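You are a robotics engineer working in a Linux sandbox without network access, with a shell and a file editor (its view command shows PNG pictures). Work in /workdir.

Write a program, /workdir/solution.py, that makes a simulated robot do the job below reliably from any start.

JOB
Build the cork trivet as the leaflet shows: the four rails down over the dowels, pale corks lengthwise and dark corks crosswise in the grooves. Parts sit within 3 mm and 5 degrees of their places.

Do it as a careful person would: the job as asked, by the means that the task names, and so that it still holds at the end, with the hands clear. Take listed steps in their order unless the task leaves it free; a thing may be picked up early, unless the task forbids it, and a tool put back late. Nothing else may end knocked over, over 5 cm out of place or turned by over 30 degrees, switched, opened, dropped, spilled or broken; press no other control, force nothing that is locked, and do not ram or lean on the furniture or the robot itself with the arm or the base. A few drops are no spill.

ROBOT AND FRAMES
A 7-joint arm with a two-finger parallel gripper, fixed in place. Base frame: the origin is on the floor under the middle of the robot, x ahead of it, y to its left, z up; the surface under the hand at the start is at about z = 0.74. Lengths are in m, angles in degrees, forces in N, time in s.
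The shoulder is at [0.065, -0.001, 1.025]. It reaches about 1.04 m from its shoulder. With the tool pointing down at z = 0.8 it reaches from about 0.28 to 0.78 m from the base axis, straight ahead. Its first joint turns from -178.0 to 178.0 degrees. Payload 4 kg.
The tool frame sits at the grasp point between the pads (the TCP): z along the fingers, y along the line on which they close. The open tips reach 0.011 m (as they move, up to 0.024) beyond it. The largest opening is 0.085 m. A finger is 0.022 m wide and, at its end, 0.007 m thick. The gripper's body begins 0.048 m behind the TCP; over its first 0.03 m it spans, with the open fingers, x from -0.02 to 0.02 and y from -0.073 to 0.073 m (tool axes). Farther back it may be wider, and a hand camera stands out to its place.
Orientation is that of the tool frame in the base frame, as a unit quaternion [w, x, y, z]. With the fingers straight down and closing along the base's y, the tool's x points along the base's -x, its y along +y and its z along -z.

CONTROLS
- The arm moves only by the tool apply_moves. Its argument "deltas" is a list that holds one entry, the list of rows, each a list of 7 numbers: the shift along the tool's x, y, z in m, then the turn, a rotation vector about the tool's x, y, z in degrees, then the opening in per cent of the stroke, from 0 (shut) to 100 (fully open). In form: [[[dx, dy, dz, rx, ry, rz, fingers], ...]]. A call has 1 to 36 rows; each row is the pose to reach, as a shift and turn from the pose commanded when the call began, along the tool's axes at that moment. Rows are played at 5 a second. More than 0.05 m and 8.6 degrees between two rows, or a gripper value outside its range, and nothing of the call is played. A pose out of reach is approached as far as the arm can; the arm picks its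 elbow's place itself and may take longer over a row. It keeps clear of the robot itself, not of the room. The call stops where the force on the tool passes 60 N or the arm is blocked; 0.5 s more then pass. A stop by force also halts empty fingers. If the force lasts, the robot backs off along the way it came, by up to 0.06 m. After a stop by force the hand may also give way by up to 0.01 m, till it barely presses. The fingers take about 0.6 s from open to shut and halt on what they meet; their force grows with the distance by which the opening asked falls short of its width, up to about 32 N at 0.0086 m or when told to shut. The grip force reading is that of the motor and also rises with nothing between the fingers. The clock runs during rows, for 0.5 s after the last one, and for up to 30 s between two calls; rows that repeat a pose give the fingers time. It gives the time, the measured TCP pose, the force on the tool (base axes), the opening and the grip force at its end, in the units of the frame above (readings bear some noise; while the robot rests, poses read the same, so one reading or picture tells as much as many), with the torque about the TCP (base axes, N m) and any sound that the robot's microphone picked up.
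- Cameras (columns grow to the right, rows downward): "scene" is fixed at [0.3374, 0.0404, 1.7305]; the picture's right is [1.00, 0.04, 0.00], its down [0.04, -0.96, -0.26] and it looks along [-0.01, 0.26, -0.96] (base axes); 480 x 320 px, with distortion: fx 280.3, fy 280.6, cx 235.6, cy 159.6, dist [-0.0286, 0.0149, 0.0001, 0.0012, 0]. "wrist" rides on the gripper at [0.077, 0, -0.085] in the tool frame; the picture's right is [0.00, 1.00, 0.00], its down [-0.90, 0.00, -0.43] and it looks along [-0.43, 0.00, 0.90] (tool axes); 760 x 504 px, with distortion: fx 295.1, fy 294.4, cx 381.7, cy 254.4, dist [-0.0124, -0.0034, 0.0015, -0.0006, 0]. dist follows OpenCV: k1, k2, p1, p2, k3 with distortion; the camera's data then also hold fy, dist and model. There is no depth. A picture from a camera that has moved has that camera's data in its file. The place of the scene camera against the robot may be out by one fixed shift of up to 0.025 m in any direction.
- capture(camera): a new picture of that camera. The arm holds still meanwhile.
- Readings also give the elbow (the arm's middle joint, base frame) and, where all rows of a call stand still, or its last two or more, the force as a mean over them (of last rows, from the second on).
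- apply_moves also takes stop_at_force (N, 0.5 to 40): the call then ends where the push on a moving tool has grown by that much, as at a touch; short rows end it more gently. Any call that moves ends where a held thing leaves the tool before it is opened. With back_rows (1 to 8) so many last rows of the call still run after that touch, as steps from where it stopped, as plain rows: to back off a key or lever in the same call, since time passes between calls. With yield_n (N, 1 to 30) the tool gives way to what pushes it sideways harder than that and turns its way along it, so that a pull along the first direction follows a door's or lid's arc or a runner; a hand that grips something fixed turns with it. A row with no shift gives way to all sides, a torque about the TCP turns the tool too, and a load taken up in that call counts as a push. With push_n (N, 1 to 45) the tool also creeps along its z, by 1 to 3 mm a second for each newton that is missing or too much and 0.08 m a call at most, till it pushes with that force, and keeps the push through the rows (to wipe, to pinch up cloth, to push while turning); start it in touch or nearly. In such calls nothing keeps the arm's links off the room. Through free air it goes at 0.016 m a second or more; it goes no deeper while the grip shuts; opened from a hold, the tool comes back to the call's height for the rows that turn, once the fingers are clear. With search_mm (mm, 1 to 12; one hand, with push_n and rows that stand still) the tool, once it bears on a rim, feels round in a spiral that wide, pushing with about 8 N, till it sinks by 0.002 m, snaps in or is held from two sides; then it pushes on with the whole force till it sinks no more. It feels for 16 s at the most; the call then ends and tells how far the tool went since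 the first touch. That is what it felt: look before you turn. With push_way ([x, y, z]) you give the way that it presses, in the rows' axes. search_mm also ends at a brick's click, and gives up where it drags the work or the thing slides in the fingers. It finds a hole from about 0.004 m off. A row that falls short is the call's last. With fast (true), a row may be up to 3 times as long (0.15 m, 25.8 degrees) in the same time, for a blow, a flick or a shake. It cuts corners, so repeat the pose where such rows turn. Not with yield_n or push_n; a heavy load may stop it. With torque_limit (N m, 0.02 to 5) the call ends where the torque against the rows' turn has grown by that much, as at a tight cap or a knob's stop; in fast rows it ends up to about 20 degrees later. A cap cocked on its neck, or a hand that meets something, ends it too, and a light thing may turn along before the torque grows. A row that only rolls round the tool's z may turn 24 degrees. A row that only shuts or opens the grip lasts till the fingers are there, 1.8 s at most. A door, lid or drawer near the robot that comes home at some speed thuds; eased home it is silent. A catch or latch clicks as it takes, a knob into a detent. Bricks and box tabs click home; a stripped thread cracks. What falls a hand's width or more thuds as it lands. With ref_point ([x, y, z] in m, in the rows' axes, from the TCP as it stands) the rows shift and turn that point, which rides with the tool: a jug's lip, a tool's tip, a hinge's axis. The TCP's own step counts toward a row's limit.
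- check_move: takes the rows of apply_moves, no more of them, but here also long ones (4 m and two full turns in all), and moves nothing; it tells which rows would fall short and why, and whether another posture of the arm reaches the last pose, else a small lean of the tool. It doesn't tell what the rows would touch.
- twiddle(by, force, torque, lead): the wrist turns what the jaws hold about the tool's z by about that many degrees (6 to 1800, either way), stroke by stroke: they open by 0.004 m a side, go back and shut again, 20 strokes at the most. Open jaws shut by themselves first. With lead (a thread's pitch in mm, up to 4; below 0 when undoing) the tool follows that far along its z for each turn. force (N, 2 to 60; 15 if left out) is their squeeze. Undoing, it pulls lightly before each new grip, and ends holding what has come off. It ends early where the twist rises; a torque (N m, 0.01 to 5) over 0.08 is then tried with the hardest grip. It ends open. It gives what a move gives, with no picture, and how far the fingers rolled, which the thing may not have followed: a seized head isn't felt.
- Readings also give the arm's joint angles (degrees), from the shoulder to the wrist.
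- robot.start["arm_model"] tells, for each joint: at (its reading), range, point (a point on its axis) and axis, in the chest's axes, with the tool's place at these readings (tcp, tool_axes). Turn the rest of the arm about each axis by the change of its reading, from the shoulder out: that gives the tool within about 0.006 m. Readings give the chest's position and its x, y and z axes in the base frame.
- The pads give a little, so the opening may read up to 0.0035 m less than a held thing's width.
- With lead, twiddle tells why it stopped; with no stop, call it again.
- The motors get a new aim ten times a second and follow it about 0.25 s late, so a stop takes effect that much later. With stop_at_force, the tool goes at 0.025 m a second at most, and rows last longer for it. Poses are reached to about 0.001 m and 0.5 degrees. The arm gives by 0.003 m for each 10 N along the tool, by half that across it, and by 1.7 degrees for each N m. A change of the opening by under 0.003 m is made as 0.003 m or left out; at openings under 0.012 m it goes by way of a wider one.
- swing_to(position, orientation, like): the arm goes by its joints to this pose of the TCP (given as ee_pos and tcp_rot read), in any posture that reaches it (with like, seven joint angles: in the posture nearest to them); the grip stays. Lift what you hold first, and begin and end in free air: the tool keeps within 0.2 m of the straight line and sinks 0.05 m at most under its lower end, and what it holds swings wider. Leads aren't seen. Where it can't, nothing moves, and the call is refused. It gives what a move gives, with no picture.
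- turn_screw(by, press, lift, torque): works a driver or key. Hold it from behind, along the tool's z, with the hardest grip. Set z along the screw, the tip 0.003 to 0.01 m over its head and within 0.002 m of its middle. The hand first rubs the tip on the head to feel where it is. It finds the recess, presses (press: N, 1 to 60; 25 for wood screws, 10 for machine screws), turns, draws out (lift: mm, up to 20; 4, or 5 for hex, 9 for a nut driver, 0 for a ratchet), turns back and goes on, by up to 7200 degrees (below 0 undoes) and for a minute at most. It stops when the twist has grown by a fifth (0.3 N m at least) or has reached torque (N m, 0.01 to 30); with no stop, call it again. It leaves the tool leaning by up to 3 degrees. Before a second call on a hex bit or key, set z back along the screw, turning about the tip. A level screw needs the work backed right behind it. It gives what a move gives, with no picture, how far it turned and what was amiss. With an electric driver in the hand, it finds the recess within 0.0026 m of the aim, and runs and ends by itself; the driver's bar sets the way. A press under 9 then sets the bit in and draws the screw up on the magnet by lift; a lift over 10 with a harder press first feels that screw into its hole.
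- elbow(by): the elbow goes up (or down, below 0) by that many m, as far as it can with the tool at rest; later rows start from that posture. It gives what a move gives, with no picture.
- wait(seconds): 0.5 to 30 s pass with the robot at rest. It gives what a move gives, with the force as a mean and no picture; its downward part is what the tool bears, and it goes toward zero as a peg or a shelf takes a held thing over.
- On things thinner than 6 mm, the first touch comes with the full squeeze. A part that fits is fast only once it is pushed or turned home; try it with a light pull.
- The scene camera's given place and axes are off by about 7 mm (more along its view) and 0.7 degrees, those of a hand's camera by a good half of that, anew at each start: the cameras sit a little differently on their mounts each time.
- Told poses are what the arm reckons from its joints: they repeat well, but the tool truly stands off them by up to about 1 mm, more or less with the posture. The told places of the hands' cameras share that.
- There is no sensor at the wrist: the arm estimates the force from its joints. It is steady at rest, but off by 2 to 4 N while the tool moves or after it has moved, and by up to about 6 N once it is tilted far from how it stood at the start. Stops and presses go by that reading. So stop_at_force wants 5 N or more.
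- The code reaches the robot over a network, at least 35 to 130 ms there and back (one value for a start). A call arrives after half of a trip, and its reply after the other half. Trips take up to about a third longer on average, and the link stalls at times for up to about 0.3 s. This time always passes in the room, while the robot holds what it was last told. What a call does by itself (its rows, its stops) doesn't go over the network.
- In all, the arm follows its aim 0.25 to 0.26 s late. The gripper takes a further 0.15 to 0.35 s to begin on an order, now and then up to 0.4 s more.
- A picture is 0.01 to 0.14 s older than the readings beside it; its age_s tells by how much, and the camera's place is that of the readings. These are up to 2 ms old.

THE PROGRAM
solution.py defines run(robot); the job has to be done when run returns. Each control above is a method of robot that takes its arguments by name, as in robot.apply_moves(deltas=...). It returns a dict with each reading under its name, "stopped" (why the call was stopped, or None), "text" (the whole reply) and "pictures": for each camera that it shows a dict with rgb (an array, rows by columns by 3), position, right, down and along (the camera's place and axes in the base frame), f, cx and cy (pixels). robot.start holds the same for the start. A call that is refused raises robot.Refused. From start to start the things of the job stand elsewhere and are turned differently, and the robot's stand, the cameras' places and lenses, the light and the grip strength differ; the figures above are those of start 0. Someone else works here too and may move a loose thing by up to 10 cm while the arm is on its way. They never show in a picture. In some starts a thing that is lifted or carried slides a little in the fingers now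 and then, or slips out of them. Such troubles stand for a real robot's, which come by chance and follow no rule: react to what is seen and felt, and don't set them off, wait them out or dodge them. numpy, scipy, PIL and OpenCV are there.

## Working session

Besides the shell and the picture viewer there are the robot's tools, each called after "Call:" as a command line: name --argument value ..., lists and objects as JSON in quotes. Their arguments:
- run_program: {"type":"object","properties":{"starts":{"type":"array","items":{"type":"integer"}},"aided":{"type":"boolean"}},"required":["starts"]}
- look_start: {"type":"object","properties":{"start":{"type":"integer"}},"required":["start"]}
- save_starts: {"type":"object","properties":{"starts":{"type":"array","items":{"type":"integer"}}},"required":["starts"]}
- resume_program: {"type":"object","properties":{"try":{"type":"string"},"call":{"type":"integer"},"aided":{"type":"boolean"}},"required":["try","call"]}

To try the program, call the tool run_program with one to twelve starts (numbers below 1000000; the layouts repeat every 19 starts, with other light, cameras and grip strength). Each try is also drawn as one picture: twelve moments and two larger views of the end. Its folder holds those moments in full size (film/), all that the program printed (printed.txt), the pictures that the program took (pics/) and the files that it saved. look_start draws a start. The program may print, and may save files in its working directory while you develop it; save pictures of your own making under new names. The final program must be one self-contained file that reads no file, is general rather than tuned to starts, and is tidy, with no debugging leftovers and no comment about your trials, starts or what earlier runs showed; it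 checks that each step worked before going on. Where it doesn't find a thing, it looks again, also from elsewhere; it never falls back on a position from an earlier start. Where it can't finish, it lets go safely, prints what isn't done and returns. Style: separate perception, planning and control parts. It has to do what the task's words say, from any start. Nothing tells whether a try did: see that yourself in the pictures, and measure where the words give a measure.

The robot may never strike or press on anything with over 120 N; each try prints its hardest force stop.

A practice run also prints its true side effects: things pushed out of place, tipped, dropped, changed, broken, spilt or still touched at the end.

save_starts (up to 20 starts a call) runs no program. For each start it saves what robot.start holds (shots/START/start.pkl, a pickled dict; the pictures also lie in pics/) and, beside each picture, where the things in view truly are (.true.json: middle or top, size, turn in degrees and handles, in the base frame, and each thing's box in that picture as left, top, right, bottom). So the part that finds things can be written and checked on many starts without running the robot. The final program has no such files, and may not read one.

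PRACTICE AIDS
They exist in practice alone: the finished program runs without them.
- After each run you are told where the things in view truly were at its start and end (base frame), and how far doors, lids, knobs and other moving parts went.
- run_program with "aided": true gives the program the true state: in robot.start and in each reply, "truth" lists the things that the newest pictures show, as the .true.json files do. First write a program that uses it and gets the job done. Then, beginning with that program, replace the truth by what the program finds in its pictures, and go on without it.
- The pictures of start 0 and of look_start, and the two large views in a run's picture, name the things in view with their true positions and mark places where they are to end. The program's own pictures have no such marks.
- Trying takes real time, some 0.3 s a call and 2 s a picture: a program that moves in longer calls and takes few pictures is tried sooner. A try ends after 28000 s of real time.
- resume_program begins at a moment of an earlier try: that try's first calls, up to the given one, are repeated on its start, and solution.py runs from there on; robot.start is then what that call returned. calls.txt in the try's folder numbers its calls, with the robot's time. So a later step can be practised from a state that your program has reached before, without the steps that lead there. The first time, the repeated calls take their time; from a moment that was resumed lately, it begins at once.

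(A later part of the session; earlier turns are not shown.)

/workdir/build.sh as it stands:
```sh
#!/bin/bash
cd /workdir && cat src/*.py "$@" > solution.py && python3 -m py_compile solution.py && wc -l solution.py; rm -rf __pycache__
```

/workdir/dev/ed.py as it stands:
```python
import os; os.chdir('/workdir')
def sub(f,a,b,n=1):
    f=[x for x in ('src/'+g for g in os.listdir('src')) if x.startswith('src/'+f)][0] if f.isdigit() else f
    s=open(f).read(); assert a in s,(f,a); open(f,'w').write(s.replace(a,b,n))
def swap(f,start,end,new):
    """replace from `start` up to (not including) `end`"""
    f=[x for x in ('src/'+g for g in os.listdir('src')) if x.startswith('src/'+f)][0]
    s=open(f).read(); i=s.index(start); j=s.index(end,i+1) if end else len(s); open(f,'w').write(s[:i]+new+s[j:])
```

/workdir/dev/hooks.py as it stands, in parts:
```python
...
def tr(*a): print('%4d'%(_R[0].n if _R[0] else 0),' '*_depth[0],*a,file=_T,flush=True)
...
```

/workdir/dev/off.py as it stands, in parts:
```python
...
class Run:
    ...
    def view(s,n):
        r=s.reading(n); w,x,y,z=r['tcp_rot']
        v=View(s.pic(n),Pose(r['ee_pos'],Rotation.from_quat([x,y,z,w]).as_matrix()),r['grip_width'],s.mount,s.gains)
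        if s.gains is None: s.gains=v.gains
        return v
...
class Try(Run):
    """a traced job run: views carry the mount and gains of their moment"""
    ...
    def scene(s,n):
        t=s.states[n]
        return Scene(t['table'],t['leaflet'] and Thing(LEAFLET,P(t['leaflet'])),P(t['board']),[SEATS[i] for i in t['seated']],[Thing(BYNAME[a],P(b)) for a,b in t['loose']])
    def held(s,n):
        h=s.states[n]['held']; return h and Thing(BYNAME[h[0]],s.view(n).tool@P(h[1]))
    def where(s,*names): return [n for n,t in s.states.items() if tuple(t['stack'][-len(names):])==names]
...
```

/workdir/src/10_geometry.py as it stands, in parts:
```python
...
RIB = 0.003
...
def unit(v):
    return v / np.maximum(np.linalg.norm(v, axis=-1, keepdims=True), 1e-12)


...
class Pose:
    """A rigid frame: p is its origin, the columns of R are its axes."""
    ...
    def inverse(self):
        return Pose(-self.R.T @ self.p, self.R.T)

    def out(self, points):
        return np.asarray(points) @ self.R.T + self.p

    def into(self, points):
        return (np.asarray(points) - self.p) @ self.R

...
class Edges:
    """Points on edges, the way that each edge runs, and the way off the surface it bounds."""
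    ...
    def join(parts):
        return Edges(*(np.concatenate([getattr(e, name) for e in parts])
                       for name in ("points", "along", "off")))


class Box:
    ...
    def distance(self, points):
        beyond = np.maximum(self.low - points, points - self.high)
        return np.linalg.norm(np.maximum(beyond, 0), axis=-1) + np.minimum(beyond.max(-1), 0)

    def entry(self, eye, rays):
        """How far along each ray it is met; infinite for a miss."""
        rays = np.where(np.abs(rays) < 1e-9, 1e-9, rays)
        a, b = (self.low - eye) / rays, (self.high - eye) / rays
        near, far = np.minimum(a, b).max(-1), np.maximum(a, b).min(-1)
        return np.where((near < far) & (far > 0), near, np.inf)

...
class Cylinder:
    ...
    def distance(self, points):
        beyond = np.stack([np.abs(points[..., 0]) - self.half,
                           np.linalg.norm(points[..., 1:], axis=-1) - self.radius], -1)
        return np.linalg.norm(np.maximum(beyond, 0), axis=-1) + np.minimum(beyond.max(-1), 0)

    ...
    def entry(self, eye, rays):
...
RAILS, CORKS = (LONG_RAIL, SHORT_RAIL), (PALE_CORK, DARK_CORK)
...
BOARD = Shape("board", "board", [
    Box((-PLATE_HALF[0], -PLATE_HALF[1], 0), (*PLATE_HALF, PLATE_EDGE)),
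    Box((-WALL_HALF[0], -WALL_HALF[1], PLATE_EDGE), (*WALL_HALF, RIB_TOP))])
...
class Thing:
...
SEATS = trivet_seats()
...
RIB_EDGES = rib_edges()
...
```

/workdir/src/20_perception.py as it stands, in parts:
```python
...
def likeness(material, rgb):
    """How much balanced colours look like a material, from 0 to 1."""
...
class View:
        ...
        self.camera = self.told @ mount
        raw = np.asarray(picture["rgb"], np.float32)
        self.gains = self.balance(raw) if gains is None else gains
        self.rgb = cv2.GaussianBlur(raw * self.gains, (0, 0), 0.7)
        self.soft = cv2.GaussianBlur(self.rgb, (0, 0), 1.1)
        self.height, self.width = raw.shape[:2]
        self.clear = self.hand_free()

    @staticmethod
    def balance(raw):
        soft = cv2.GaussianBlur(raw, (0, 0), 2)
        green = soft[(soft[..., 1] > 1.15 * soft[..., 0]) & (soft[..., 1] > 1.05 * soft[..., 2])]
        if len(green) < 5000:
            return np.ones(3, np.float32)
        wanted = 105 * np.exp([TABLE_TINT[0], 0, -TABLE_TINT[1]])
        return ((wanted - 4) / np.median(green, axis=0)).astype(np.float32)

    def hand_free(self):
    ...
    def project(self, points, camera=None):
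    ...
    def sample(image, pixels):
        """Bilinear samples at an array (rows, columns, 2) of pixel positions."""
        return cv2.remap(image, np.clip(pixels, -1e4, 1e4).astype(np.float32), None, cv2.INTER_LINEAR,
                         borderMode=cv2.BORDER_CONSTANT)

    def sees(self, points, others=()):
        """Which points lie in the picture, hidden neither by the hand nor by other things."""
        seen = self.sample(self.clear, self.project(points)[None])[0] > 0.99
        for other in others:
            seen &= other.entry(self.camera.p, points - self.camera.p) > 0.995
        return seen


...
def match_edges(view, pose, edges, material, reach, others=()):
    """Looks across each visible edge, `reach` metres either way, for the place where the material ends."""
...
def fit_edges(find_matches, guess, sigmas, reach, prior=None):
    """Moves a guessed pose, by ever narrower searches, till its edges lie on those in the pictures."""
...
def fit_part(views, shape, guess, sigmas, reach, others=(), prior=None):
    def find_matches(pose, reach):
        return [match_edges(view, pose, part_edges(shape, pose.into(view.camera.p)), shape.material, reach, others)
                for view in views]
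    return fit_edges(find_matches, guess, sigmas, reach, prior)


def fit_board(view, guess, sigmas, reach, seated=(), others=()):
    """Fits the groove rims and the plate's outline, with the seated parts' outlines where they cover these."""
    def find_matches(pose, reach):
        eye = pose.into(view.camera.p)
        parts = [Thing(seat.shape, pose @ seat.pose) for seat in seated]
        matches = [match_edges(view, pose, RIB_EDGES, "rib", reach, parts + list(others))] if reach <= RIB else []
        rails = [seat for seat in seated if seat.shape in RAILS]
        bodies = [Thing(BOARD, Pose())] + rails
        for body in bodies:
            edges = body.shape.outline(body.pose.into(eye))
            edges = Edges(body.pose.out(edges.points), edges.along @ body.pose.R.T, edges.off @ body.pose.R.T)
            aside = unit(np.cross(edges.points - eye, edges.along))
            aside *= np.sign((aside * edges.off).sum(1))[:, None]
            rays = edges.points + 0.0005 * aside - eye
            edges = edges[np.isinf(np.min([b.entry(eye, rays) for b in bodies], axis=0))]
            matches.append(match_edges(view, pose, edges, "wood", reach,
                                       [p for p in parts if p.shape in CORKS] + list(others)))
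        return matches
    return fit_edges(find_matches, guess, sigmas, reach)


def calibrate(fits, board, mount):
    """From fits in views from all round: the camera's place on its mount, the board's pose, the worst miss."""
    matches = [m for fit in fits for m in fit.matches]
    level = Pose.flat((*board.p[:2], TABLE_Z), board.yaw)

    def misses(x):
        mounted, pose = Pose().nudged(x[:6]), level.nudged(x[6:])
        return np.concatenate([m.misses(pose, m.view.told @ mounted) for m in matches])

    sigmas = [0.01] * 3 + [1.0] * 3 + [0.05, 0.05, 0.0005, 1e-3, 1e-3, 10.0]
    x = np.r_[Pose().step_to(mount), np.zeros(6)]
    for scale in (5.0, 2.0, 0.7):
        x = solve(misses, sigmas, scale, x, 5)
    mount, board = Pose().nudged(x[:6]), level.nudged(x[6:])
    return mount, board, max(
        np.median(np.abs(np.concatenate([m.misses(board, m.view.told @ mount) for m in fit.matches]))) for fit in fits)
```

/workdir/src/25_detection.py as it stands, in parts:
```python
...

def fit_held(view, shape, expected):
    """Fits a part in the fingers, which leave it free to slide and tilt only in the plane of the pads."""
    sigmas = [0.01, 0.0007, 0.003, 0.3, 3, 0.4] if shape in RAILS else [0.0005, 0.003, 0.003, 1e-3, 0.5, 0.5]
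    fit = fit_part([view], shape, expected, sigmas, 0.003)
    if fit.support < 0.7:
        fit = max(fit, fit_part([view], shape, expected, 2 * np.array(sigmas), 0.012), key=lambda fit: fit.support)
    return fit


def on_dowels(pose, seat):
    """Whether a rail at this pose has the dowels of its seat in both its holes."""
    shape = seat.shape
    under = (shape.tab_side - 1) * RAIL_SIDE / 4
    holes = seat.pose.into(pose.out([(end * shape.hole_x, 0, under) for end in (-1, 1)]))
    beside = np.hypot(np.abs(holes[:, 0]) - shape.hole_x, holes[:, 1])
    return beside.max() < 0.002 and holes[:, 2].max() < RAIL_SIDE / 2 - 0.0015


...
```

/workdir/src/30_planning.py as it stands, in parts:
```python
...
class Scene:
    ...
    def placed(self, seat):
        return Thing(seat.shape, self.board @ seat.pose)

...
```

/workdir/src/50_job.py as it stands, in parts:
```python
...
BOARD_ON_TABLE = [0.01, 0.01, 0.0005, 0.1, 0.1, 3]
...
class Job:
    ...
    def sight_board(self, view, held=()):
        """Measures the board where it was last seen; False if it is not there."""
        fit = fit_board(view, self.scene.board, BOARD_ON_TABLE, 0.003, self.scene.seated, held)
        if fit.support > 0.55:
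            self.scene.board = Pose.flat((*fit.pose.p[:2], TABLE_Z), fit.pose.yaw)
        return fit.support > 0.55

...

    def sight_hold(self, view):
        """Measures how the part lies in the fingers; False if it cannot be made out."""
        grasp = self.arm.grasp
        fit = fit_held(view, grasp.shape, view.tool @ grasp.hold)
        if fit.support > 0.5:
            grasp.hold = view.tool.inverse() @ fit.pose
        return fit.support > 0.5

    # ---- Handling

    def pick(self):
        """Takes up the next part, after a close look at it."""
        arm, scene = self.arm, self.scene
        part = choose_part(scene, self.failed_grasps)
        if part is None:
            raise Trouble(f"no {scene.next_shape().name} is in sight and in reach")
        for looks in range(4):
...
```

View /workdir/v/a.png

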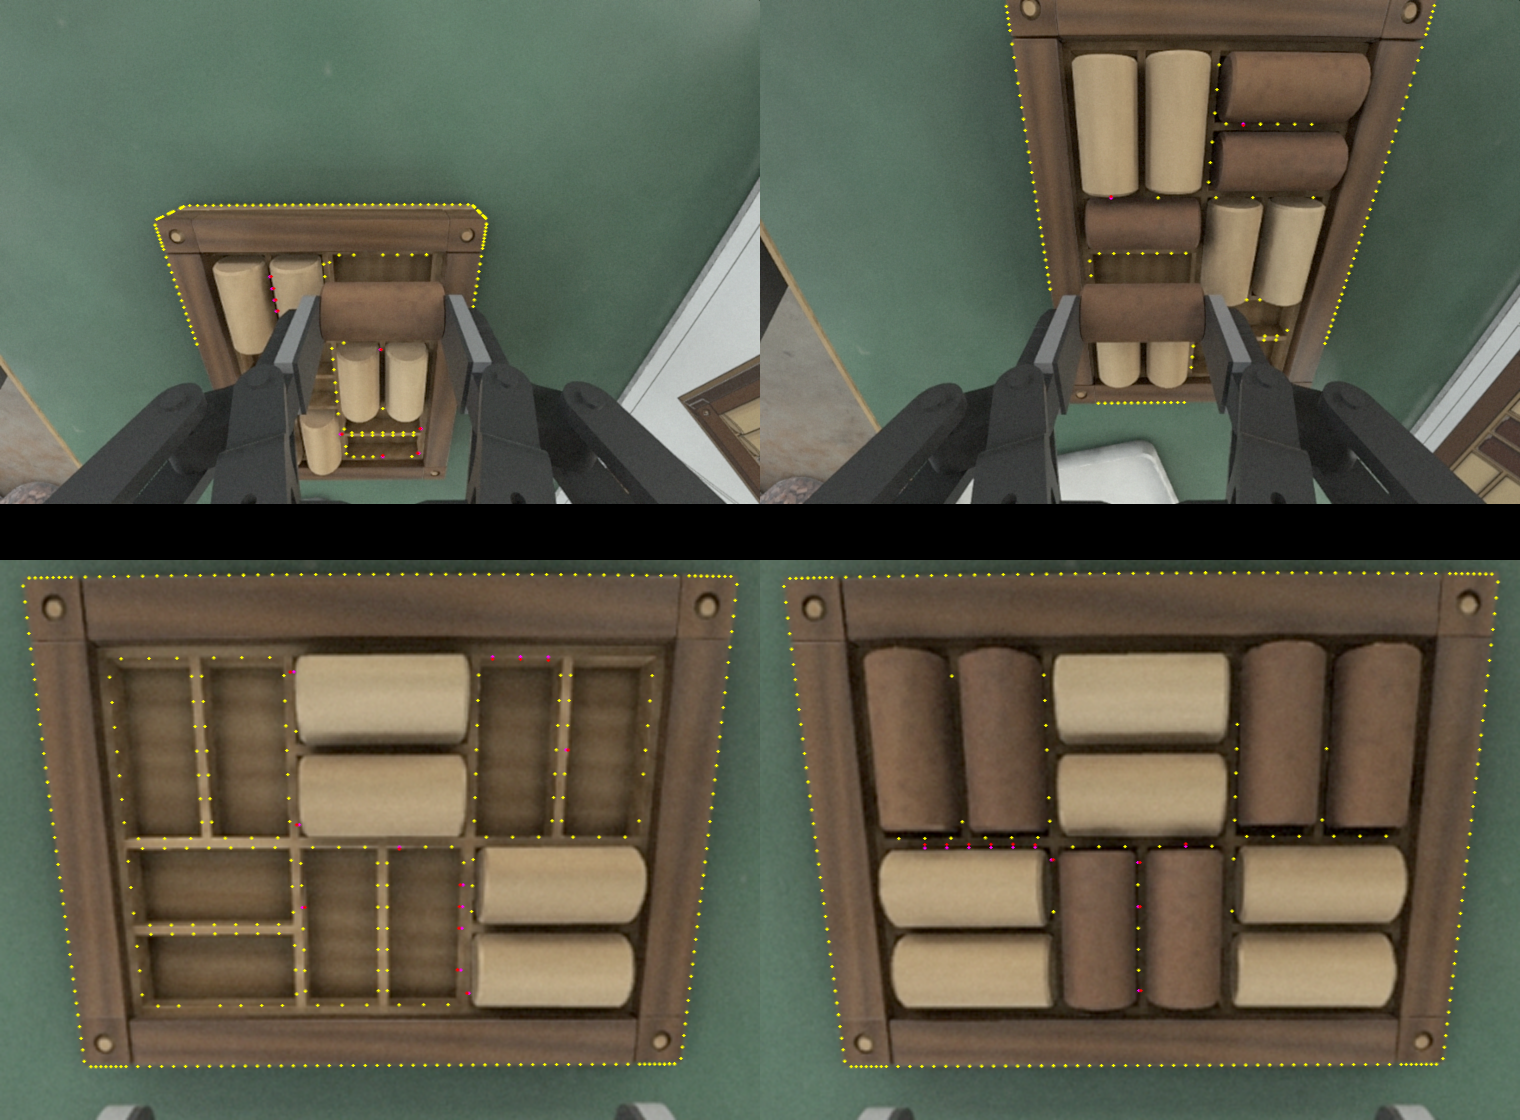

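```bash
cd /workdir && python3 - <<'E'
exec(open('/workdir/dev/ed.py').read())
swap('20','def fit_board(','def calibrate(','''def board_edges(eye, seated):
    """The edges of the trivet as built so far, seen from a point in its frame, with the material that each bounds."""
    def outline(body):
        edges = body.shape.outline(body.pose.into(eye))
        return Edges(body.pose.out(edges.points), edges.along @ body.pose.R.T, edges.off @ body.pose.R.T)

    bodies = [Thing(BOARD, Pose())] + [seat for seat in seated if seat.shape in RAILS]
    corks = [seat for seat in seated if seat.shape in CORKS]
    frame = Edges.join([outline(body) for body in bodies])
    rays = frame.beside(eye, 0.0005) - eye
    groups = [("wood", frame[np.isinf(np.min([body.entry(eye, rays) for body in bodies], axis=0))])]
    unshaded = np.all([seat.distance(RIB_EDGES.points) > 0.006 for seat in seated], axis=0)
    groups.append(("rib", RIB_EDGES[unshaded] if seated else RIB_EDGES))
    for cork in corks:
        edges = outline(cork)
        groups.append((cork.shape.material, edges[np.abs(edges.along @ cork.pose.R[:, 0]) > 0.9][::3]))
    return groups


def fit_board(view, guess, sigmas, reach, seated=(), others=()):
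    """Fits the trivet: by its outline first, then by the ribs and corks too, which look much alike."""
    groups = board_edges(guess.into(view.camera.p), seated)
    hiding = [Thing(seat.shape, guess @ seat.pose) for seat in seated] + list(others)
    groups = [(material, edges[view.sees(guess.out(edges.points), hiding)]) for material, edges in groups if len(edges)]

    def find_matches(pose, reach):
        return [match_edges(view, pose, edges, material, reach) for material, edges in groups
                if material == "wood" or reach <= RIB]
    return fit_edges(find_matches, guess, sigmas, reach)


''')
sub('10','''    @staticmethod
    def line(''','''    def beside(self, eye, by):
        """Points just off the surface, as the edges are seen from `eye`."""
        aside = unit(np.cross(self.points - eye, self.along))
        return self.points + by * aside * np.sign((aside * self.off).sum(1))[:, None]

    @staticmethod
    def line(''')
sub('10','''        aside = unit(np.cross(edges.points - eye, edges.along))
        aside *= np.sign((aside * edges.off).sum(1))[:, None]
        return edges[np.isinf(self.entry(eye, edges.points + 0.0004 * aside - eye))]''','''        return edges[np.isinf(self.entry(eye, edges.beside(eye, 0.0004) - eye))]''')
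swap('25','def fit_held(','def on_dowels(','''def fit_held(view, shape, expected):
    """The pose of a part in the fingers, which let it slide and tilt only in the plane of the pads; or None."""
    sigmas = [0.01, 0.0007, 0.003, 0.3, 3, 0.4] if shape in RAILS else [0.0003, 0.003, 0.003, 1e-3, 0.5, 0.5]
    fits = []
    for slack, reach in ((1, 0.003), (2, 0.012)):
        fit = fit_part([view], shape, expected, slack * np.array(sigmas), reach)
        fits.append((fit.support if shape in RAILS else fit.lengthwise - 0.2, fit.pose))
        if fits[0][0] > 0.65:
            break
    support, pose = max(fits, key=lambda fit: fit[0])
    return pose if support > 0.5 else None


''')
swap('50','    def sight_hold(','    # ---- Handling','''    def sight_hold(self, view):
        """Measures how the part lies in the fingers; False if it cannot be made out."""
        grasp = self.arm.grasp
        pose = fit_held(view, grasp.shape, view.tool @ grasp.hold)
        if pose:
            grasp.hold = view.tool.inverse() @ pose
        return pose is not None

''')
sub('50','''            fit = fit_held(view, grasp.shape, view.tool @ grasp.hold)
            went_in = self.sight_board(view, arm.held()) and on_dowels(fit.pose, scene.placed(seat))''','''            went_in = (self.sight_hold(view) and self.sight_board(view, arm.held())
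                       and on_dowels(view.tool @ grasp.hold, scene.placed(seat)))''')
E
cat > dev/t5.py <<'E'
exec(open('/workdir/dev/off.py').read())
for d in sys.argv[1:]:
    R=Try(d); out=[]
    for n in R.where('insert')+R.where('inspect','view_board'):
        v=R.view(n); sc=R.scene(n); h=R.held(n); f=fit_board(v,sc.board,BOARD_ON_TABLE,0.003,sc.seated,[h] if h else [])
        out.append('%d:%.2f/%.2f'%(n,f.lengthwise,f.crosswise))
    print(d,' '.join(out))
    res={}
    for n in R.where('inspect','view_board'):
        v=R.view(n); sc=R.scene(n); sc.board=fit_board(v,sc.board,BOARD_ON_TABLE,0.003,sc.seated).pose
        for seat in SEATS:
            others=[sc.placed(o) for o in sc.seated if o is not seat]+[Thing(BOARD,sc.board)]
            t=sc.placed(seat); f=fit_part([v],seat.shape,t.pose,[0.003, 0.003, 0.001, 0.1, 0.5, 3],0.003,others)
            pts=t.pose.out([(x,y,seat.shape.width/2-(0.001 if y else 0)) for x in np.linspace(-.35,.35,7)*seat.shape.length for y in (-.004,0,.004)])
            c=v.sample(v.soft,v.project(pts)[None])[0]; l=np.log(np.median(c,0)+4)
            res.setdefault((seat.shape.name,seat in sc.seated),[]).append([f.lengthwise,f.crosswise,f.support,likeness(seat.shape.material,c).mean(),np.median(c[:,1]),l[0]-l[1],l[1]-l[2]])
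    for k in sorted(res): a=np.array(res[k]); print('  ',k,len(a),'min',a.min(0).round(2),'max',a.max(0).round(2))
E
python3 dev/t5.py 010_start0
```

```text
010_start0 45:0.91/0.98 48:0.71/1.00 63:0.77/0.93 66:0.76/0.99 81:1.00/0.92 84:0.96/0.84 99:0.91/0.97 102:0.88/0.96 117:0.95/0.93 133:0.96/0.96 149:0.99/0.94 165:0.91/0.92 181:0.94/0.93 197:0.91/0.86 214:0.85/1.00 230:0.78/0.86 247:0.89/0.89 263:0.90/0.83 279:0.86/0.81 295:0.98/0.58 37:0.93/0.94 55:0.85/0.91 73:0.77/0.91 91:0.99/0.97 109:0.96/0.99 125:1.00/0.98 141:0.99/0.99 157:0.98/0.99 173:1.00/0.99 189:0.99/0.99 205:0.99/1.00 222:0.99/1.00 238:1.00/0.92 255:0.99/0.87 271:0.96/0.87 287:0.99/0.82 303:0.97/0.72
   ('dark cork', False) 81 min [ 0.    0.    0.    0.   37.98  0.22  0.37] max [ 0.02  0.14  0.    0.03 70.96  0.29  0.47]
   ('dark cork', True) 21 min [ 0.69  0.6   0.77  0.99 60.42  0.29  0.28] max [ 1.    1.    1.    1.   78.1   0.32  0.35]
   ('long rail', False) 3 min [ 0.    0.    0.    0.   78.03  0.2   0.36] max [ 0.    0.    0.    0.02 91.47  0.23  0.39]
   ('long rail', True) 31 min [ 0.83  0.12  0.35  0.97 50.52  0.22  0.27] max [ 1.    0.66  0.78  1.   70.26  0.27  0.32]
   ('pale cork', False) 45 min [ 0.5   0.36  0.52  1.   46.68  0.23  0.39] max [ 1.    0.88  0.87  1.   71.97  0.29  0.45]
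   ('pale cork', True) 57 min [  1.     0.93   0.96   1.   125.94   0.13   0.28] max [  1.     1.     1.     1.   161.92   0.18   0.34]
   ('short rail', False) 7 min [ 0.    0.    0.    0.   53.9  -0.15  0.23] max [ 0.04  0.11  0.07  0.   82.81  0.1   0.3 ]
   ('short rail', True) 27 min [ 0.9   0.82  0.86  0.96 54.66  0.25  0.29] max [ 1.    1.    1.    1.   73.15  0.29  0.33]
```

```bash
cd /workdir && ./build.sh dev/hooks.py
```

```text
1575 solution.py
```

Call:
run_program --starts '[1,2,3,8]' --aided true

```text
start 1: the program ran to its end; ended at 821 s after 437 calls; force stops 0; side effects: none; picture: runs/011_start1/film.png
truly, at the start (base frame, m): trivet board middle [0.341, 0.436, 0.752], turned -35.0 degrees; pale trivet cork middle [0.094, 0.651, 0.756], turned 68.0 degrees; pale trivet cork middle [0.112, 0.705, 0.756], turned 71.0 degrees; pale trivet cork middle [0.13, 0.759, 0.756], turned 74.0 degrees; pale trivet cork middle [0.174, 0.624, 0.756], turned 68.0 degrees; pale trivet cork middle [0.193, 0.678, 0.756], turned 71.0 degrees; pale trivet cork middle [0.211, 0.732, 0.756], turned 74.0 degrees; dark trivet cork middle [0.573, 0.262, 0.756], turned 140.0 degrees; dark trivet cork middle [0.619, 0.227, 0.756], turned 143.0 degrees; dark trivet cork middle [0.664, 0.193, 0.756], turned 146.0 degrees; dark trivet cork middle [0.625, 0.329, 0.756], turned 140.0 degrees; dark trivet cork middle [0.67, 0.295, 0.756], turned 143.0 degrees; dark trivet cork middle [0.716, 0.26, 0.756], turned 146.0 degrees; long frame rail middle [0.232, 0.334, 0.748], turned -49.0 degrees; long frame rail middle [0.482, 0.345, 0.748], turned 60.0 degrees; short frame rail middle [0.412, 0.626, 0.748], turned -33.0 degrees
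truly, at the end (base frame, m): trivet board middle [0.341, 0.436, 0.752], turned -35.0 degrees; pale trivet cork middle [0.094, 0.651, 0.756], turned 68.0 degrees; pale trivet cork middle [0.112, 0.705, 0.756], turned 71.0 degrees; pale trivet cork middle [0.13, 0.759, 0.756], turned 74.0 degrees; pale trivet cork middle [0.174, 0.624, 0.756], turned 68.0 degrees; pale trivet cork middle [0.193, 0.678, 0.756], turned 71.0 degrees; pale trivet cork middle [0.211, 0.732, 0.756], turned 74.0 degrees; dark trivet cork middle [0.573, 0.262, 0.756], turned 140.0 degrees; dark trivet cork middle [0.619, 0.227, 0.756], turned 143.0 degrees; dark trivet cork middle [0.664, 0.193, 0.756], turned 146.0 degrees; dark trivet cork middle [0.625, 0.329, 0.756], turned 140.0 degrees; long frame rail middle [0.379, 0.489, 0.756], turned -36.0 degrees; long frame rail middle [0.303, 0.382, 0.756], turned 145.0 degrees; short frame rail middle [0.265, 0.49, 0.756], turned -126.0 degrees; short frame rail middle [0.417, 0.382, 0.756], turned 55.0 degrees; blue seconds tray middle [0.152, 0.691, 0.746], turned -19.0 degrees
Trouble: the short rail is not felt in its seat.
Trouble: the short rail does not go into its seat.
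Trouble: no short rail is in sight and in reach.
Trouble: no short rail is in sight and in reach.
Trouble: no short rail is in sight and in reach.
Trouble: no short rail is in sight and in reach.
Trouble: no short rail is in sight and in reach.
Trouble: no short rail is in sight and in reach.
Trouble: no short rail is in sight and in reach.
Trouble: no short rail is in sight and in reach.
Trouble: no short rail is in sight and in reach.
Trouble: no short rail is in sight and in reach.
Trouble: no short rail is in sight and in reach.
Trouble: no short rail is in sight and in reach.
Trouble: no short rail is in sight and in reach.
Trouble: no short rail is in sight and in reach.
Not done: 1 x short rail, 6 x pale cork, 6 x dark cork.

start 2: the program ran to its end; ended at 320 s after 183 calls; force stops 0; side effects: none; picture: runs/011_start2/film.png
truly, at the start (base frame, m): trivet board middle [0.424, -0.135, 0.752], turned -81.0 degrees; pale trivet cork middle [0.373, 0.208, 0.756], turned 7.0 degrees; pale trivet cork middle [0.429, 0.218, 0.756], turned 10.0 degrees; pale trivet cork middle [0.486, 0.228, 0.756], turned 13.0 degrees; pale trivet cork middle [0.388, 0.125, 0.756], turned 7.0 degrees; pale trivet cork middle [0.444, 0.134, 0.756], turned 10.0 degrees; pale trivet cork middle [0.5, 0.144, 0.756], turned 13.0 degrees; dark trivet cork middle [0.373, -0.445, 0.756], turned 97.0 degrees; dark trivet cork middle [0.382, -0.501, 0.756], turned 100.0 degrees; dark trivet cork middle [0.392, -0.557, 0.756], turned 103.0 degrees; dark trivet cork middle [0.456, -0.431, 0.756], turned 97.0 degrees; dark trivet cork middle [0.466, -0.487, 0.756], turned 100.0 degrees; dark trivet cork middle [0.476, -0.543, 0.756], turned 103.0 degrees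; long frame rail middle [0.278, -0.245, 0.748], turned 76.0 degrees; long frame rail middle [0.244, 0.038, 0.748], turned 103.0 degrees; short frame rail middle [0.462, 0.002, 0.748], turned -1.0 degrees
truly, at the end (base frame, m): trivet board middle [0.405, -0.142, 0.752], turned -88.0 degrees; pale trivet cork middle [0.373, 0.208, 0.756], turned 7.0 degrees; pale trivet cork middle [0.486, 0.228, 0.756], turned 13.0 degrees; pale trivet cork middle [0.365, -0.2, 0.76], turned -177.0 degrees; pale trivet cork middle [0.418, -0.143, 0.76], turned 2.0 degrees; pale trivet cork middle [0.5, 0.144, 0.756], turned 13.0 degrees; dark trivet cork middle [0.373, -0.445, 0.756], turned 97.0 degrees; dark trivet cork middle [0.382, -0.501, 0.756], turned 100.0 degrees; dark trivet cork middle [0.392, -0.557, 0.756], turned 103.0 degrees; dark trivet cork middle [0.456, -0.431, 0.756], turned 97.0 degrees; dark trivet cork middle [0.466, -0.487, 0.756], turned 100.0 degrees; dark trivet cork middle [0.476, -0.543, 0.756], turned 103.0 degrees; long frame rail middle [0.471, -0.14, 0.756], turned 92.0 degrees; long frame rail middle [0.339, -0.145, 0.756], turned 92.0 degrees; short frame rail middle [0.409, -0.236, 0.756], turned 2.0 degrees; short frame rail middle [0.402, -0.049, 0.756], turned -178.0 degrees
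Trouble: the pale cork does not go into its seat.
Trouble: there is no room to set the pale cork down.
Trouble: there is no room to set the pale cork down.
Trouble: there is no room to set the pale cork down.
Trouble: there is no room to set the pale cork down.
Trouble: there is no room to set the pale cork down.
Trouble: there is no room to set the pale cork down.
Trouble: there is no room to set the pale cork down.
Trouble: there is no room to set the pale cork down.
Trouble: there is no room to set the pale cork down.
Trouble: there is no room to set the pale cork down.
Trouble: there is no room to set the pale cork down.
Trouble: there is no room to set the pale cork down.
Trouble: there is no room to set the pale cork down.
Trouble: there is no room to set the pale cork down.
Trouble: there is no room to set the pale cork down.
Not done: 5 x pale cork, 6 x dark cork.

start 3: the program ran to its end; ended at 427 s after 253 calls; force stops 0; side effects: none; picture: runs/011_start3/film.png
truly, at the start (base frame, m): trivet board middle [0.431, -0.015, 0.752], turned -97.0 degrees; pale trivet cork middle [0.368, 0.338, 0.756], turned -6.0 degrees; pale trivet cork middle [0.425, 0.335, 0.756], turned -3.0 degrees; pale trivet cork middle [0.482, 0.332, 0.756], turned 0.0 degrees; pale trivet cork middle [0.364, 0.253, 0.756], turned -6.0 degrees; pale trivet cork middle [0.421, 0.25, 0.756], turned -3.0 degrees; pale trivet cork middle [0.478, 0.247, 0.756], turned 0.0 degrees; dark trivet cork middle [0.373, -0.269, 0.756], turned 60.0 degrees; dark trivet cork middle [0.347, -0.319, 0.756], turned 63.0 degrees; dark trivet cork middle [0.321, -0.37, 0.756], turned 66.0 degrees; dark trivet cork middle [0.449, -0.308, 0.756], turned 60.0 degrees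; dark trivet cork middle [0.423, -0.358, 0.756], turned 63.0 degrees; dark trivet cork middle [0.397, -0.409, 0.756], turned 66.0 degrees; long frame rail middle [0.243, -0.006, 0.748], turned -80.0 degrees; long frame rail middle [0.305, 0.013, 0.748], turned -84.0 degrees; short frame rail middle [0.441, 0.135, 0.748], turned 6.0 degrees
truly, at the end (base frame, m): trivet board middle [0.392, -0.008, 0.752], turned -91.0 degrees; pale trivet cork middle [0.362, -0.008, 0.771], turned 0.0 degrees; pale trivet cork middle [0.406, -0.009, 0.76], turned -1.0 degrees; pale trivet cork middle [0.351, 0.049, 0.76], turned 179.0 degrees; pale trivet cork middle [0.433, -0.008, 0.76], turned 0.0 degrees; pale trivet cork middle [0.377, -0.064, 0.76], turned -1.0 degrees; pale trivet cork middle [0.35, -0.064, 0.76], turned -1.0 degrees; dark trivet cork middle [0.373, -0.269, 0.756], turned 60.0 degrees; dark trivet cork middle [0.347, -0.319, 0.756], turned 63.0 degrees; dark trivet cork middle [0.321, -0.37, 0.756], turned 66.0 degrees; dark trivet cork middle [0.449, -0.308, 0.756], turned 60.0 degrees; dark trivet cork middle [0.423, -0.358, 0.756], turned 63.0 degrees; dark trivet cork middle [0.397, -0.409, 0.756], turned 66.0 degrees; long frame rail middle [0.457, -0.009, 0.756], turned 89.0 degrees; long frame rail middle [0.325, -0.008, 0.756], turned 89.0 degrees; short frame rail middle [0.39, -0.102, 0.756], turned -1.0 degrees
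Trouble: the pale cork does not go into its seat.
Trouble: there is no room to set the pale cork down.
Trouble: there is no room to set the pale cork down.
Trouble: there is no room to set the pale cork down.
Trouble: there is no room to set the pale cork down.
Trouble: there is no room to set the pale cork down.
Trouble: there is no room to set the pale cork down.
Trouble: there is no room to set the pale cork down.
Trouble: there is no room to set the pale cork down.
Trouble: there is no room to set the pale cork down.
Trouble: there is no room to set the pale cork down.
Trouble: there is no room to set the pale cork down.
Trouble: there is no room to set the pale cork down.
Trouble: there is no room to set the pale cork down.
Trouble: there is no room to set the pale cork down.
Trouble: there is no room to set the pale cork down.
Not done: 1 x pale cork, 6 x dark cork.

start 8: the program ran to its end; ended at 415 s after 208 calls; force stops 0; side effects: none; picture: runs/011_start8/film.png
truly, at the start (base frame, m): trivet board middle [0.425, 0.433, 0.752], turned -132.0 degrees; pale trivet cork middle [0.138, 0.685, 0.756], turned 22.0 degrees; pale trivet cork middle [0.19, 0.709, 0.756], turned 25.0 degrees; pale trivet cork middle [0.242, 0.733, 0.756], turned 28.0 degrees; pale trivet cork middle [0.173, 0.608, 0.756], turned 22.0 degrees; pale trivet cork middle [0.225, 0.632, 0.756], turned 25.0 degrees; pale trivet cork middle [0.277, 0.655, 0.756], turned 28.0 degrees; dark trivet cork middle [0.534, 0.151, 0.756], turned 110.0 degrees; dark trivet cork middle [0.557, 0.099, 0.756], turned 113.0 degrees; dark trivet cork middle [0.579, 0.046, 0.756], turned 116.0 degrees; dark trivet cork middle [0.612, 0.185, 0.756], turned 110.0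 degrees; dark trivet cork middle [0.635, 0.132, 0.756], turned 113.0 degrees; dark trivet cork middle [0.657, 0.08, 0.756], turned 116.0 degrees; long frame rail middle [0.078, 0.518, 0.748], turned 118.0 degrees; long frame rail middle [0.359, 0.228, 0.748], turned -20.0 degrees; short frame rail middle [0.331, 0.549, 0.748], turned -124.0 degrees
truly, at the end (base frame, m): trivet board middle [0.422, 0.435, 0.752], turned -132.0 degrees; pale trivet cork middle [0.138, 0.685, 0.756], turned 22.0 degrees; pale trivet cork middle [0.19, 0.709, 0.756], turned 25.0 degrees; pale trivet cork middle [0.242, 0.733, 0.756], turned 28.0 degrees; pale trivet cork middle [0.173, 0.608, 0.756], turned 22.0 degrees; pale trivet cork middle [0.225, 0.632, 0.756], turned 25.0 degrees; pale trivet cork middle [0.235, 0.428, 0.752], turned 18.0 degrees; dark trivet cork middle [0.534, 0.151, 0.756], turned 110.0 degrees; dark trivet cork middle [0.557, 0.099, 0.756], turned 113.0 degrees; dark trivet cork middle [0.579, 0.046, 0.756], turned 116.0 degrees; dark trivet cork middle [0.612, 0.185, 0.756], turned 110.0 degrees; dark trivet cork middle [0.635, 0.132, 0.756], turned 113.0 degrees; dark trivet cork middle [0.657, 0.08, 0.756], turned 116.0 degrees; long frame rail middle [0.472, 0.391, 0.756], turned 48.0 degrees; long frame rail middle [0.374, 0.479, 0.756], turned 48.0 degrees; short frame rail middle [0.36, 0.365, 0.756], turned -42.0 degrees
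Trouble: the fingers did not close on the long rail.
Trouble: the pale cork does not go into its seat.
Trouble: something lies where the part was to be set down.
Trouble: something lies where the part was to be set down.
Trouble: something lies where the part was to be set down.
Trouble: something lies where the part was to be set down.
Trouble: something lies where the part was to be set down.
Trouble: something lies where the part was to be set down.
Trouble: something lies where the part was to be set down.
Trouble: something lies where the part was to be set down.
Trouble: something lies where the part was to be set down.
Trouble: something lies where the part was to be set down.
Trouble: something lies where the part was to be set down.
Trouble: something lies where the part was to be set down.
Trouble: something lies where the part was to be set down.
Trouble: something lies where the part was to be set down.
Not done: 6 x pale cork, 6 x dark cork.
```

```bash
cd /workdir; cat > dev/tr.sh <<'E'
#!/bin/bash
# tr.sh run from to : compact trace of calls from..to
awk -v a=$2 -v b=$3 '$1 ~ /^[0-9]+$/ {on=($1>=a && $1<=b)} on' /workdir/runs/$1/trace.txt | grep -vE "^ +[0-9]+ +capture|^          [a-z]" | sed -E "s/ +/ /g; s/None \['mean force.*//; s/None \['out of reach.*/OOR/; s/stopped in row ([0-9]+): the force.*/TOUCH\1/; s/\([0-9.]+s\)//; s/np\.(float64|True_|False_)/\1/g; s/apply_moves/mv/; s/, /,/g" | cut -c1-170
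E
chmod +x dev/tr.sh; grep -n '!!' runs/011_start1/trace.txt | head -6 | cut -c1-120; dev/tr.sh 011_start1 70 135
```

```text
209: 101    !! press_home the short rail is not felt in its seat
210: 101   !! assemble the short rail is not felt in its seat
305: 147   !! assemble the short rail does not go into its seat
419: 199   !! pick no short rail is in sight and in reach
463: 218   !! pick no short rail is in sight and in reach
506: 236   !! pick no short rail is in sight and in reach
 70 mv 7 t=122 [0.3038,0.3809,0.7872] j [34,46,-37,103,38,44,54] g 0.0 F [-1.6,-1.0,0.5] TOUCH7
 70 feel left 0.0065 
 71 mv 2 t=123 [0.3036,0.3805,0.7993] j [33,45,-38,103,37,46,55] g 0.0 F [-1.2,-0.8,-0.4]
 71 > inspect
 71 > view_board
 72 mv 16 t=127 [0.3078,0.3872,0.8616] j [46,28,-15,111,15,31,-16] g 0.0853 F [-0.4,-0.1,0.2]
 73 fit_board 0.70/0.92 [0.12,0.45,-0.64,0.02,0.01,-0.03] 
 73 fit_part long rail 0.86/0.68 [0.13,-0.37,-1.83,0.0,-0.07,0.18] 
 73 fit_part long rail 0.85/0.68 [0.12,-0.04,-1.6,-0.0,-0.0,0.02] 
 73 > pick
 73 choose_part short rail [0.41,0.6257,0.7479] 146 up[0.0,-0.0,1.0] 
 73 plan_grasp ([0.4128,0.6196,0.7727],'lean',[7.0,-4.0,0.0],'tw 86',0.034,False,float64(0.0)) 
 74 mv 15 t=131 [0.4124,0.6202,0.8521] j [50,64,-36,43,35,72,72] g 0.0344 F [-1.1,-1.5,0.1]
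 74 > sight_part
 75 fit_loose short rail 0.99/0.88 [-2.12,-1.14,-1.48,-0.02,-0.13,0.1] z 0.7465 
 75 plan_grasp ([0.4152,0.6194,0.7712],'lean',[7.0,-4.0,0.0],'tw 86',0.034,False,float64(0.0)) 
 76 mv 4 t=133 [0.4154,0.619,0.8008] j [49,67,-35,46,36,66,72] g 0.0344 F [-1.2,0.1,0.3]
 77 mv 8 t=136 [0.4152,0.6195,0.7719] j [49,69,-34,47,37,63,70] g 0.0344 F [-0.8,0.7,0.0]
 77 feel left 0.0000 
 78 mv 1 t=137 [0.4152,0.6195,0.772] j [49,69,-34,47,37,63,70] g 0.0164 F [-0.9,0.5,0.3] 
 79 mv 3 t=138 [0.4151,0.6199,0.8015] j [49,67,-34,46,36,66,71] g 0.0164 F [-1.3,-0.4,-1.2]
 79 > set_down
 79 plan_rest ([0.514,0.4072,0.7727],'lean',[-4.0,-7.0,0.0],'tw 11') 
 80 mv 20 t=147 [0.514,0.4065,0.8033] j [38,54,-15,69,23,59,-3] g 0.0164 F [-1.7,-0.2,-0.8]
 81 mv 8 t=149 [0.5136,0.4072,0.7727] j [39,57,-14,70,24,56,-4] g 0.0164 F [-0.9,-0.4,-0.2]
 81 feel left 0.0000 
 82 mv 1 t=151 [0.5136,0.4071,0.7726] j [39,57,-14,70,24,56,-4] g 0.0231 F [-0.8,-0.4,0.0] 
 83 mv 4 t=152 [0.5098,0.4093,0.8024] j [39,54,-15,69,23,59,-4] g 0.0231 F [-0.4,0.3,-0.2]
 83 > pick
 83 choose_part short rail [0.5196,0.4099,0.748] 56 up[0.0,0.0,1.0] 
 83 plan_grasp ([0.5164,0.4052,0.773],'lean',[0.0,-0.0,0.0],'tw 15',0.034,True,float64(0.0)) 
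 84 mv 3 t=154 [0.5166,0.4047,0.8529] j [32,52,-22,64,19,66,4] g 0.034 F [-1.2,-0.8,-0.4]
 84 > sight_part
 85 fit_loose short rail 0.99/0.97 [0.95,-0.55,-1.05,0.69,-0.13,-0.01] z 0.7469 
 85 plan_grasp ([0.5176,0.4055,0.7719],'lean',[0.0,1.0,-0.0],'tw 15',0.034,True,float64(0.0)) 
 86 mv 3 t=155 [0.5167,0.4057,0.8019] j [32,56,-21,66,19,61,3] g 0.034 F [-1.5,-0.1,-0.6]
 87 mv 8 t=157 [0.5185,0.4055,0.7719] j [32,59,-20,66,19,58,3] g 0.034 F [-0.7,-0.1,-1.6]
 87 feel left 0.0000 
 88 mv 1 t=158 [0.5185,0.4056,0.772] j [32,59,-20,66,19,58,3] g 0.016 F [-0.7,0.0,-1.7] 
 89 mv 3 t=160 [0.5182,0.4056,0.801] j [32,56,-21,65,19,62,4] g 0.016 F [-1.4,-0.9,-0.4]
 89 > assemble
 89 > insert
 90 mv 19 t=165 [0.244,0.4969,0.8081] j [59,46,-18,87,17,50,-28] g 0.016 F [-0.5,0.5,0.2]
 91 fit_part short rail 1.00/0.96 [-0.68,-0.94,-0.56,0.01,0.14,0.19] 
 91 fit_board 0.98/0.93 [0.15,-0.15,-0.97,0.02,-0.13,0.2] 
 92 mv 2 t=166 [0.2613,0.4842,0.8083] j [56,46,-19,88,18,50,-27] g 0.016 F [-0.7,0.5,0.3]
 93 mv 6 t=168 [0.2618,0.4857,0.7876] j [56,48,-19,88,19,47,-27] g 0.016 F [-1.8,-2.6,6.7]
 93 feel left 0.0000 
 94 fit_part short rail 0.95/0.93 [-0.09,0.05,-0.1,-0.0,-0.25,-0.18] 
 94 fit_board 0.92/0.88 [-0.09,-0.25,-0.87,-0.0,-0.11,-0.07] 
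 94 on_dowels (True_,[1.04,0.26,6.0,0.01,-0.36,-0.2]) 
 95 mv 1 t=170 [0.2619,0.4857,0.7877] j [56,48,-19,88,19,47,-27] g 0.0229 F [-0.8,-0.4,-0.7] 
 96 mv 3 t=171 [0.2615,0.4853,0.8083] j [56,46,-19,88,18,50,-27] g 0.0229 F [-1.2,-0.1,-0.5]
 96 > press_home
 97 mv 1 t=172 [0.2615,0.4853,0.808] j [56,46,-19,88,18,50,-26] g 0.0 F [-0.9,-0.2,-0.9] 
 98 mv 7 t=174 [0.2651,0.4877,0.792] j [56,48,-19,88,19,48,-26] g 0.0 F [-1.6,-0.8,0.2] TOUCH7
 98 feel left 0.0113 
 99 mv 2 t=175 [0.2654,0.4885,0.8044] j [56,46,-19,87,18,50,-26] g 0.0 F [-1.1,-0.4,-0.6]
 100 mv 8 t=178 [0.2648,0.4878,0.792] j [56,48,-18,88,19,48,-26] g 0.0 F [-1.7,-1.6,2.8] TOUCH8
 100 feel left 0.0173 
 101 mv 2 t=179 [0.2643,0.488,0.803] j [56,46,-19,87,18,49,-26] g 0.0 F [-1.3,-0.3,-0.2]
 101 !! press_home the short rail is not felt in its seat
 101 !! assemble the short rail is not felt in its seat
 101 > take_stock
 101 > sweep
 102 mv 21 t=184 [0.1202,0.5616,1.1021] j [61,47,-56,40,26,104,82] g 0.0853 F [-0.1,0.0,-2.2]
 104 mv 9 t=187 [0.3896,0.4566,1.1014] j [32,46,-53,41,24,103,83] g 0.0853 F [-1.7,-0.7,-1.2]
 106 mv 9 t=189 [0.5743,0.2282,1.1023] j [2,45,-50,41,22,103,84] g 0.0853 F [-0.9,-1.1,-0.1]
 108 mv 9 t=193 [0.6183,-0.0586,1.1015] j [-27,44,-46,41,19,103,85] g 0.0853 F [-1.4,-0.6,-0.5]
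 110 mv 9 t=196 [0.5163,-0.3311,1.1016] j [-56,44,-42,41,17,102,87] g 0.0853 F [-1.6,-1.5,-1.0]
 112 mv 9 t=198 [0.289,-0.5145,1.1016] j [-85,42,-39,41,14,102,88] g 0.0853 F [-0.3,0.0,-0.3]
 114 mv 9 t=201 [0.002,-0.5604,1.1009] j [-113,42,-34,41,11,102,89] g 0.0853 F [-0.4,0.0,0.4]
 115 find_leaflet leaflet [0.528,0.612,0.74] -38 up[0.0,-0.34,0.94] 
 115 find_parts 
 115 > inspect
 115 > view_board
 116 mv 36 t=216 [0.31,0.3873,0.8633] j [31,32,-37,110,36,36,-32] g 0.0853 F [-0.3,-1.2,-0.7]
 117 mv 1 t=218 [0.3078,0.39,0.8615] j [31,33,-37,110,35,36,-32] g 0.0853 F [-0.4,-0.4,-0.8]
 118 fit_board 0.33/0.35 [2.64,-0.52,-0.37,-0.02,-0.02,-1.32] 
 118 find_board 0.75/0.74 [3.32,-1.31,-1.08,0.0,-0.08,-2.41] 
 119 mv 2 t=219 [0.3087,0.3866,0.8607] j [32,32,-36,111,35,35,-34] g 0.0853 F [-0.3,0.0,-0.6]
 120 fit_board 0.74/0.75 [-0.29,0.13,-0.76,0.01,-0.06,0.01] 
 121 elbow t=221 [0.3086,0.387,0.8608] j [50,28,-10,112,10,30,-11] g 0.0853 F [-0.7,-0.7,-0.7] OOR
 121 fit_part long rail 0.80/0.42 [-0.27,-0.68,-1.05,-0.0,0.04,-0.12] 
 121 fit_part long rail 0.76/0.53 [-0.1,0.22,-1.22,-0.0,0.07,-0.12] 
 121 > pick
 121 choose_part short rail [0.4826,0.152,0.7476] 129 up[0.0,0.01,1.0] 
 121 plan_grasp ([0.4793,0.1566,0.7726],'lean',[-0.0,0.0,0.0],'tw -72',0.034,True,float64(0.0)) 
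 122 mv 17 t=225 [0.479,0.1556,0.8542] j [33,32,18,103,-13,47,-60] g 0.0336 F [0.2,0.2,-0.9]
 122 > sight_part
 123 fit_loose short rail 0.99/0.89 [-0.54,-0.58,-0.64,-0.05,0.17,0.15] z 0.7470 
 123 plan_grasp ([0.48,0.1565,0.7719],'lean',[-0.0,0.0,0.0],'tw -72',0.034,True,float64(0.0)) 
 124 mv 3 t=227 [0.4802,0.1563,0.8022] j [32,38,16,104,-15,40,-58] g 0.0336 F [-1.7,0.5,0.2]
 125 mv 8 t=229 [0.4796,0.1574,0.7719] j [31,42,15,105,-16,36,-57] g 0.0336 F [-2.1,-0.2,0.3]
 125 feel left 0.0000 
 126 mv 1 t=230 [0.4796,0.1575,0.7718] j [31,42,15,106,-16,36,-57] g 0.016 F [-1.9,0.1,0.5] 
 127 mv 3 t=232 [0.4802,0.1569,0.802] j [32,38,16,105,-15,40,-58] g 0.016 F [-1.0,-0.2,-1.1]
 127 > assemble
 127 > insert
 128 mv 26 t=237 [0.2437,0.4973,0.81] j [64,45,-10,87,9,49,-22] g 0.016 F [0.2,0.5,-0.1]
 129 fit_part short rail 1.00/1.00 [-0.55,0.93,-0.47,-0.02,-0.7,-0.02] 
 129 fit_board 0.88/0.90 [-0.2,-0.06,-0.67,-0.01,-0.08,0.05] 
 130 mv 2 t=239 [0.2608,0.4831,0.8069] j [61,44,-10,89,10,47,-20] g 0.016 F [-0.9,-0.2,-0.4]
 131 mv 6 t=240 [0.261,0.4853,0.7994] j [62,45,-10,90,10,46,-20] g 0.016 F [-0.6,-0.4,0.4] TOUCH5
 131 feel left 0.0155 
 132 mv 3 t=242 [0.2604,0.4848,0.824] j [62,43,-10,88,9,50,-20] g 0.016 F [-0.3,0.0,-0.4]
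 132 > insert
 133 mv 3 t=243 [0.2435,0.4962,0.8094] j [64,44,-10,88,10,48,-22] g 0.016 F [-0.5,-0.5,0.2]
 134 fit_part short rail 1.00/1.00 [0.03,-0.83,0.66,0.03,2.72,0.2] 
 134 fit_board 0.93/0.89 [-0.17,0.18,-0.72,-0.01,-0.08,0.02] 
 135 mv 2 t=244 [0.262,0.4858,0.8076] j [61,46,-10,85,9,52,-19] g 0.016 F [-0.7,-0.9,-0.2]
```

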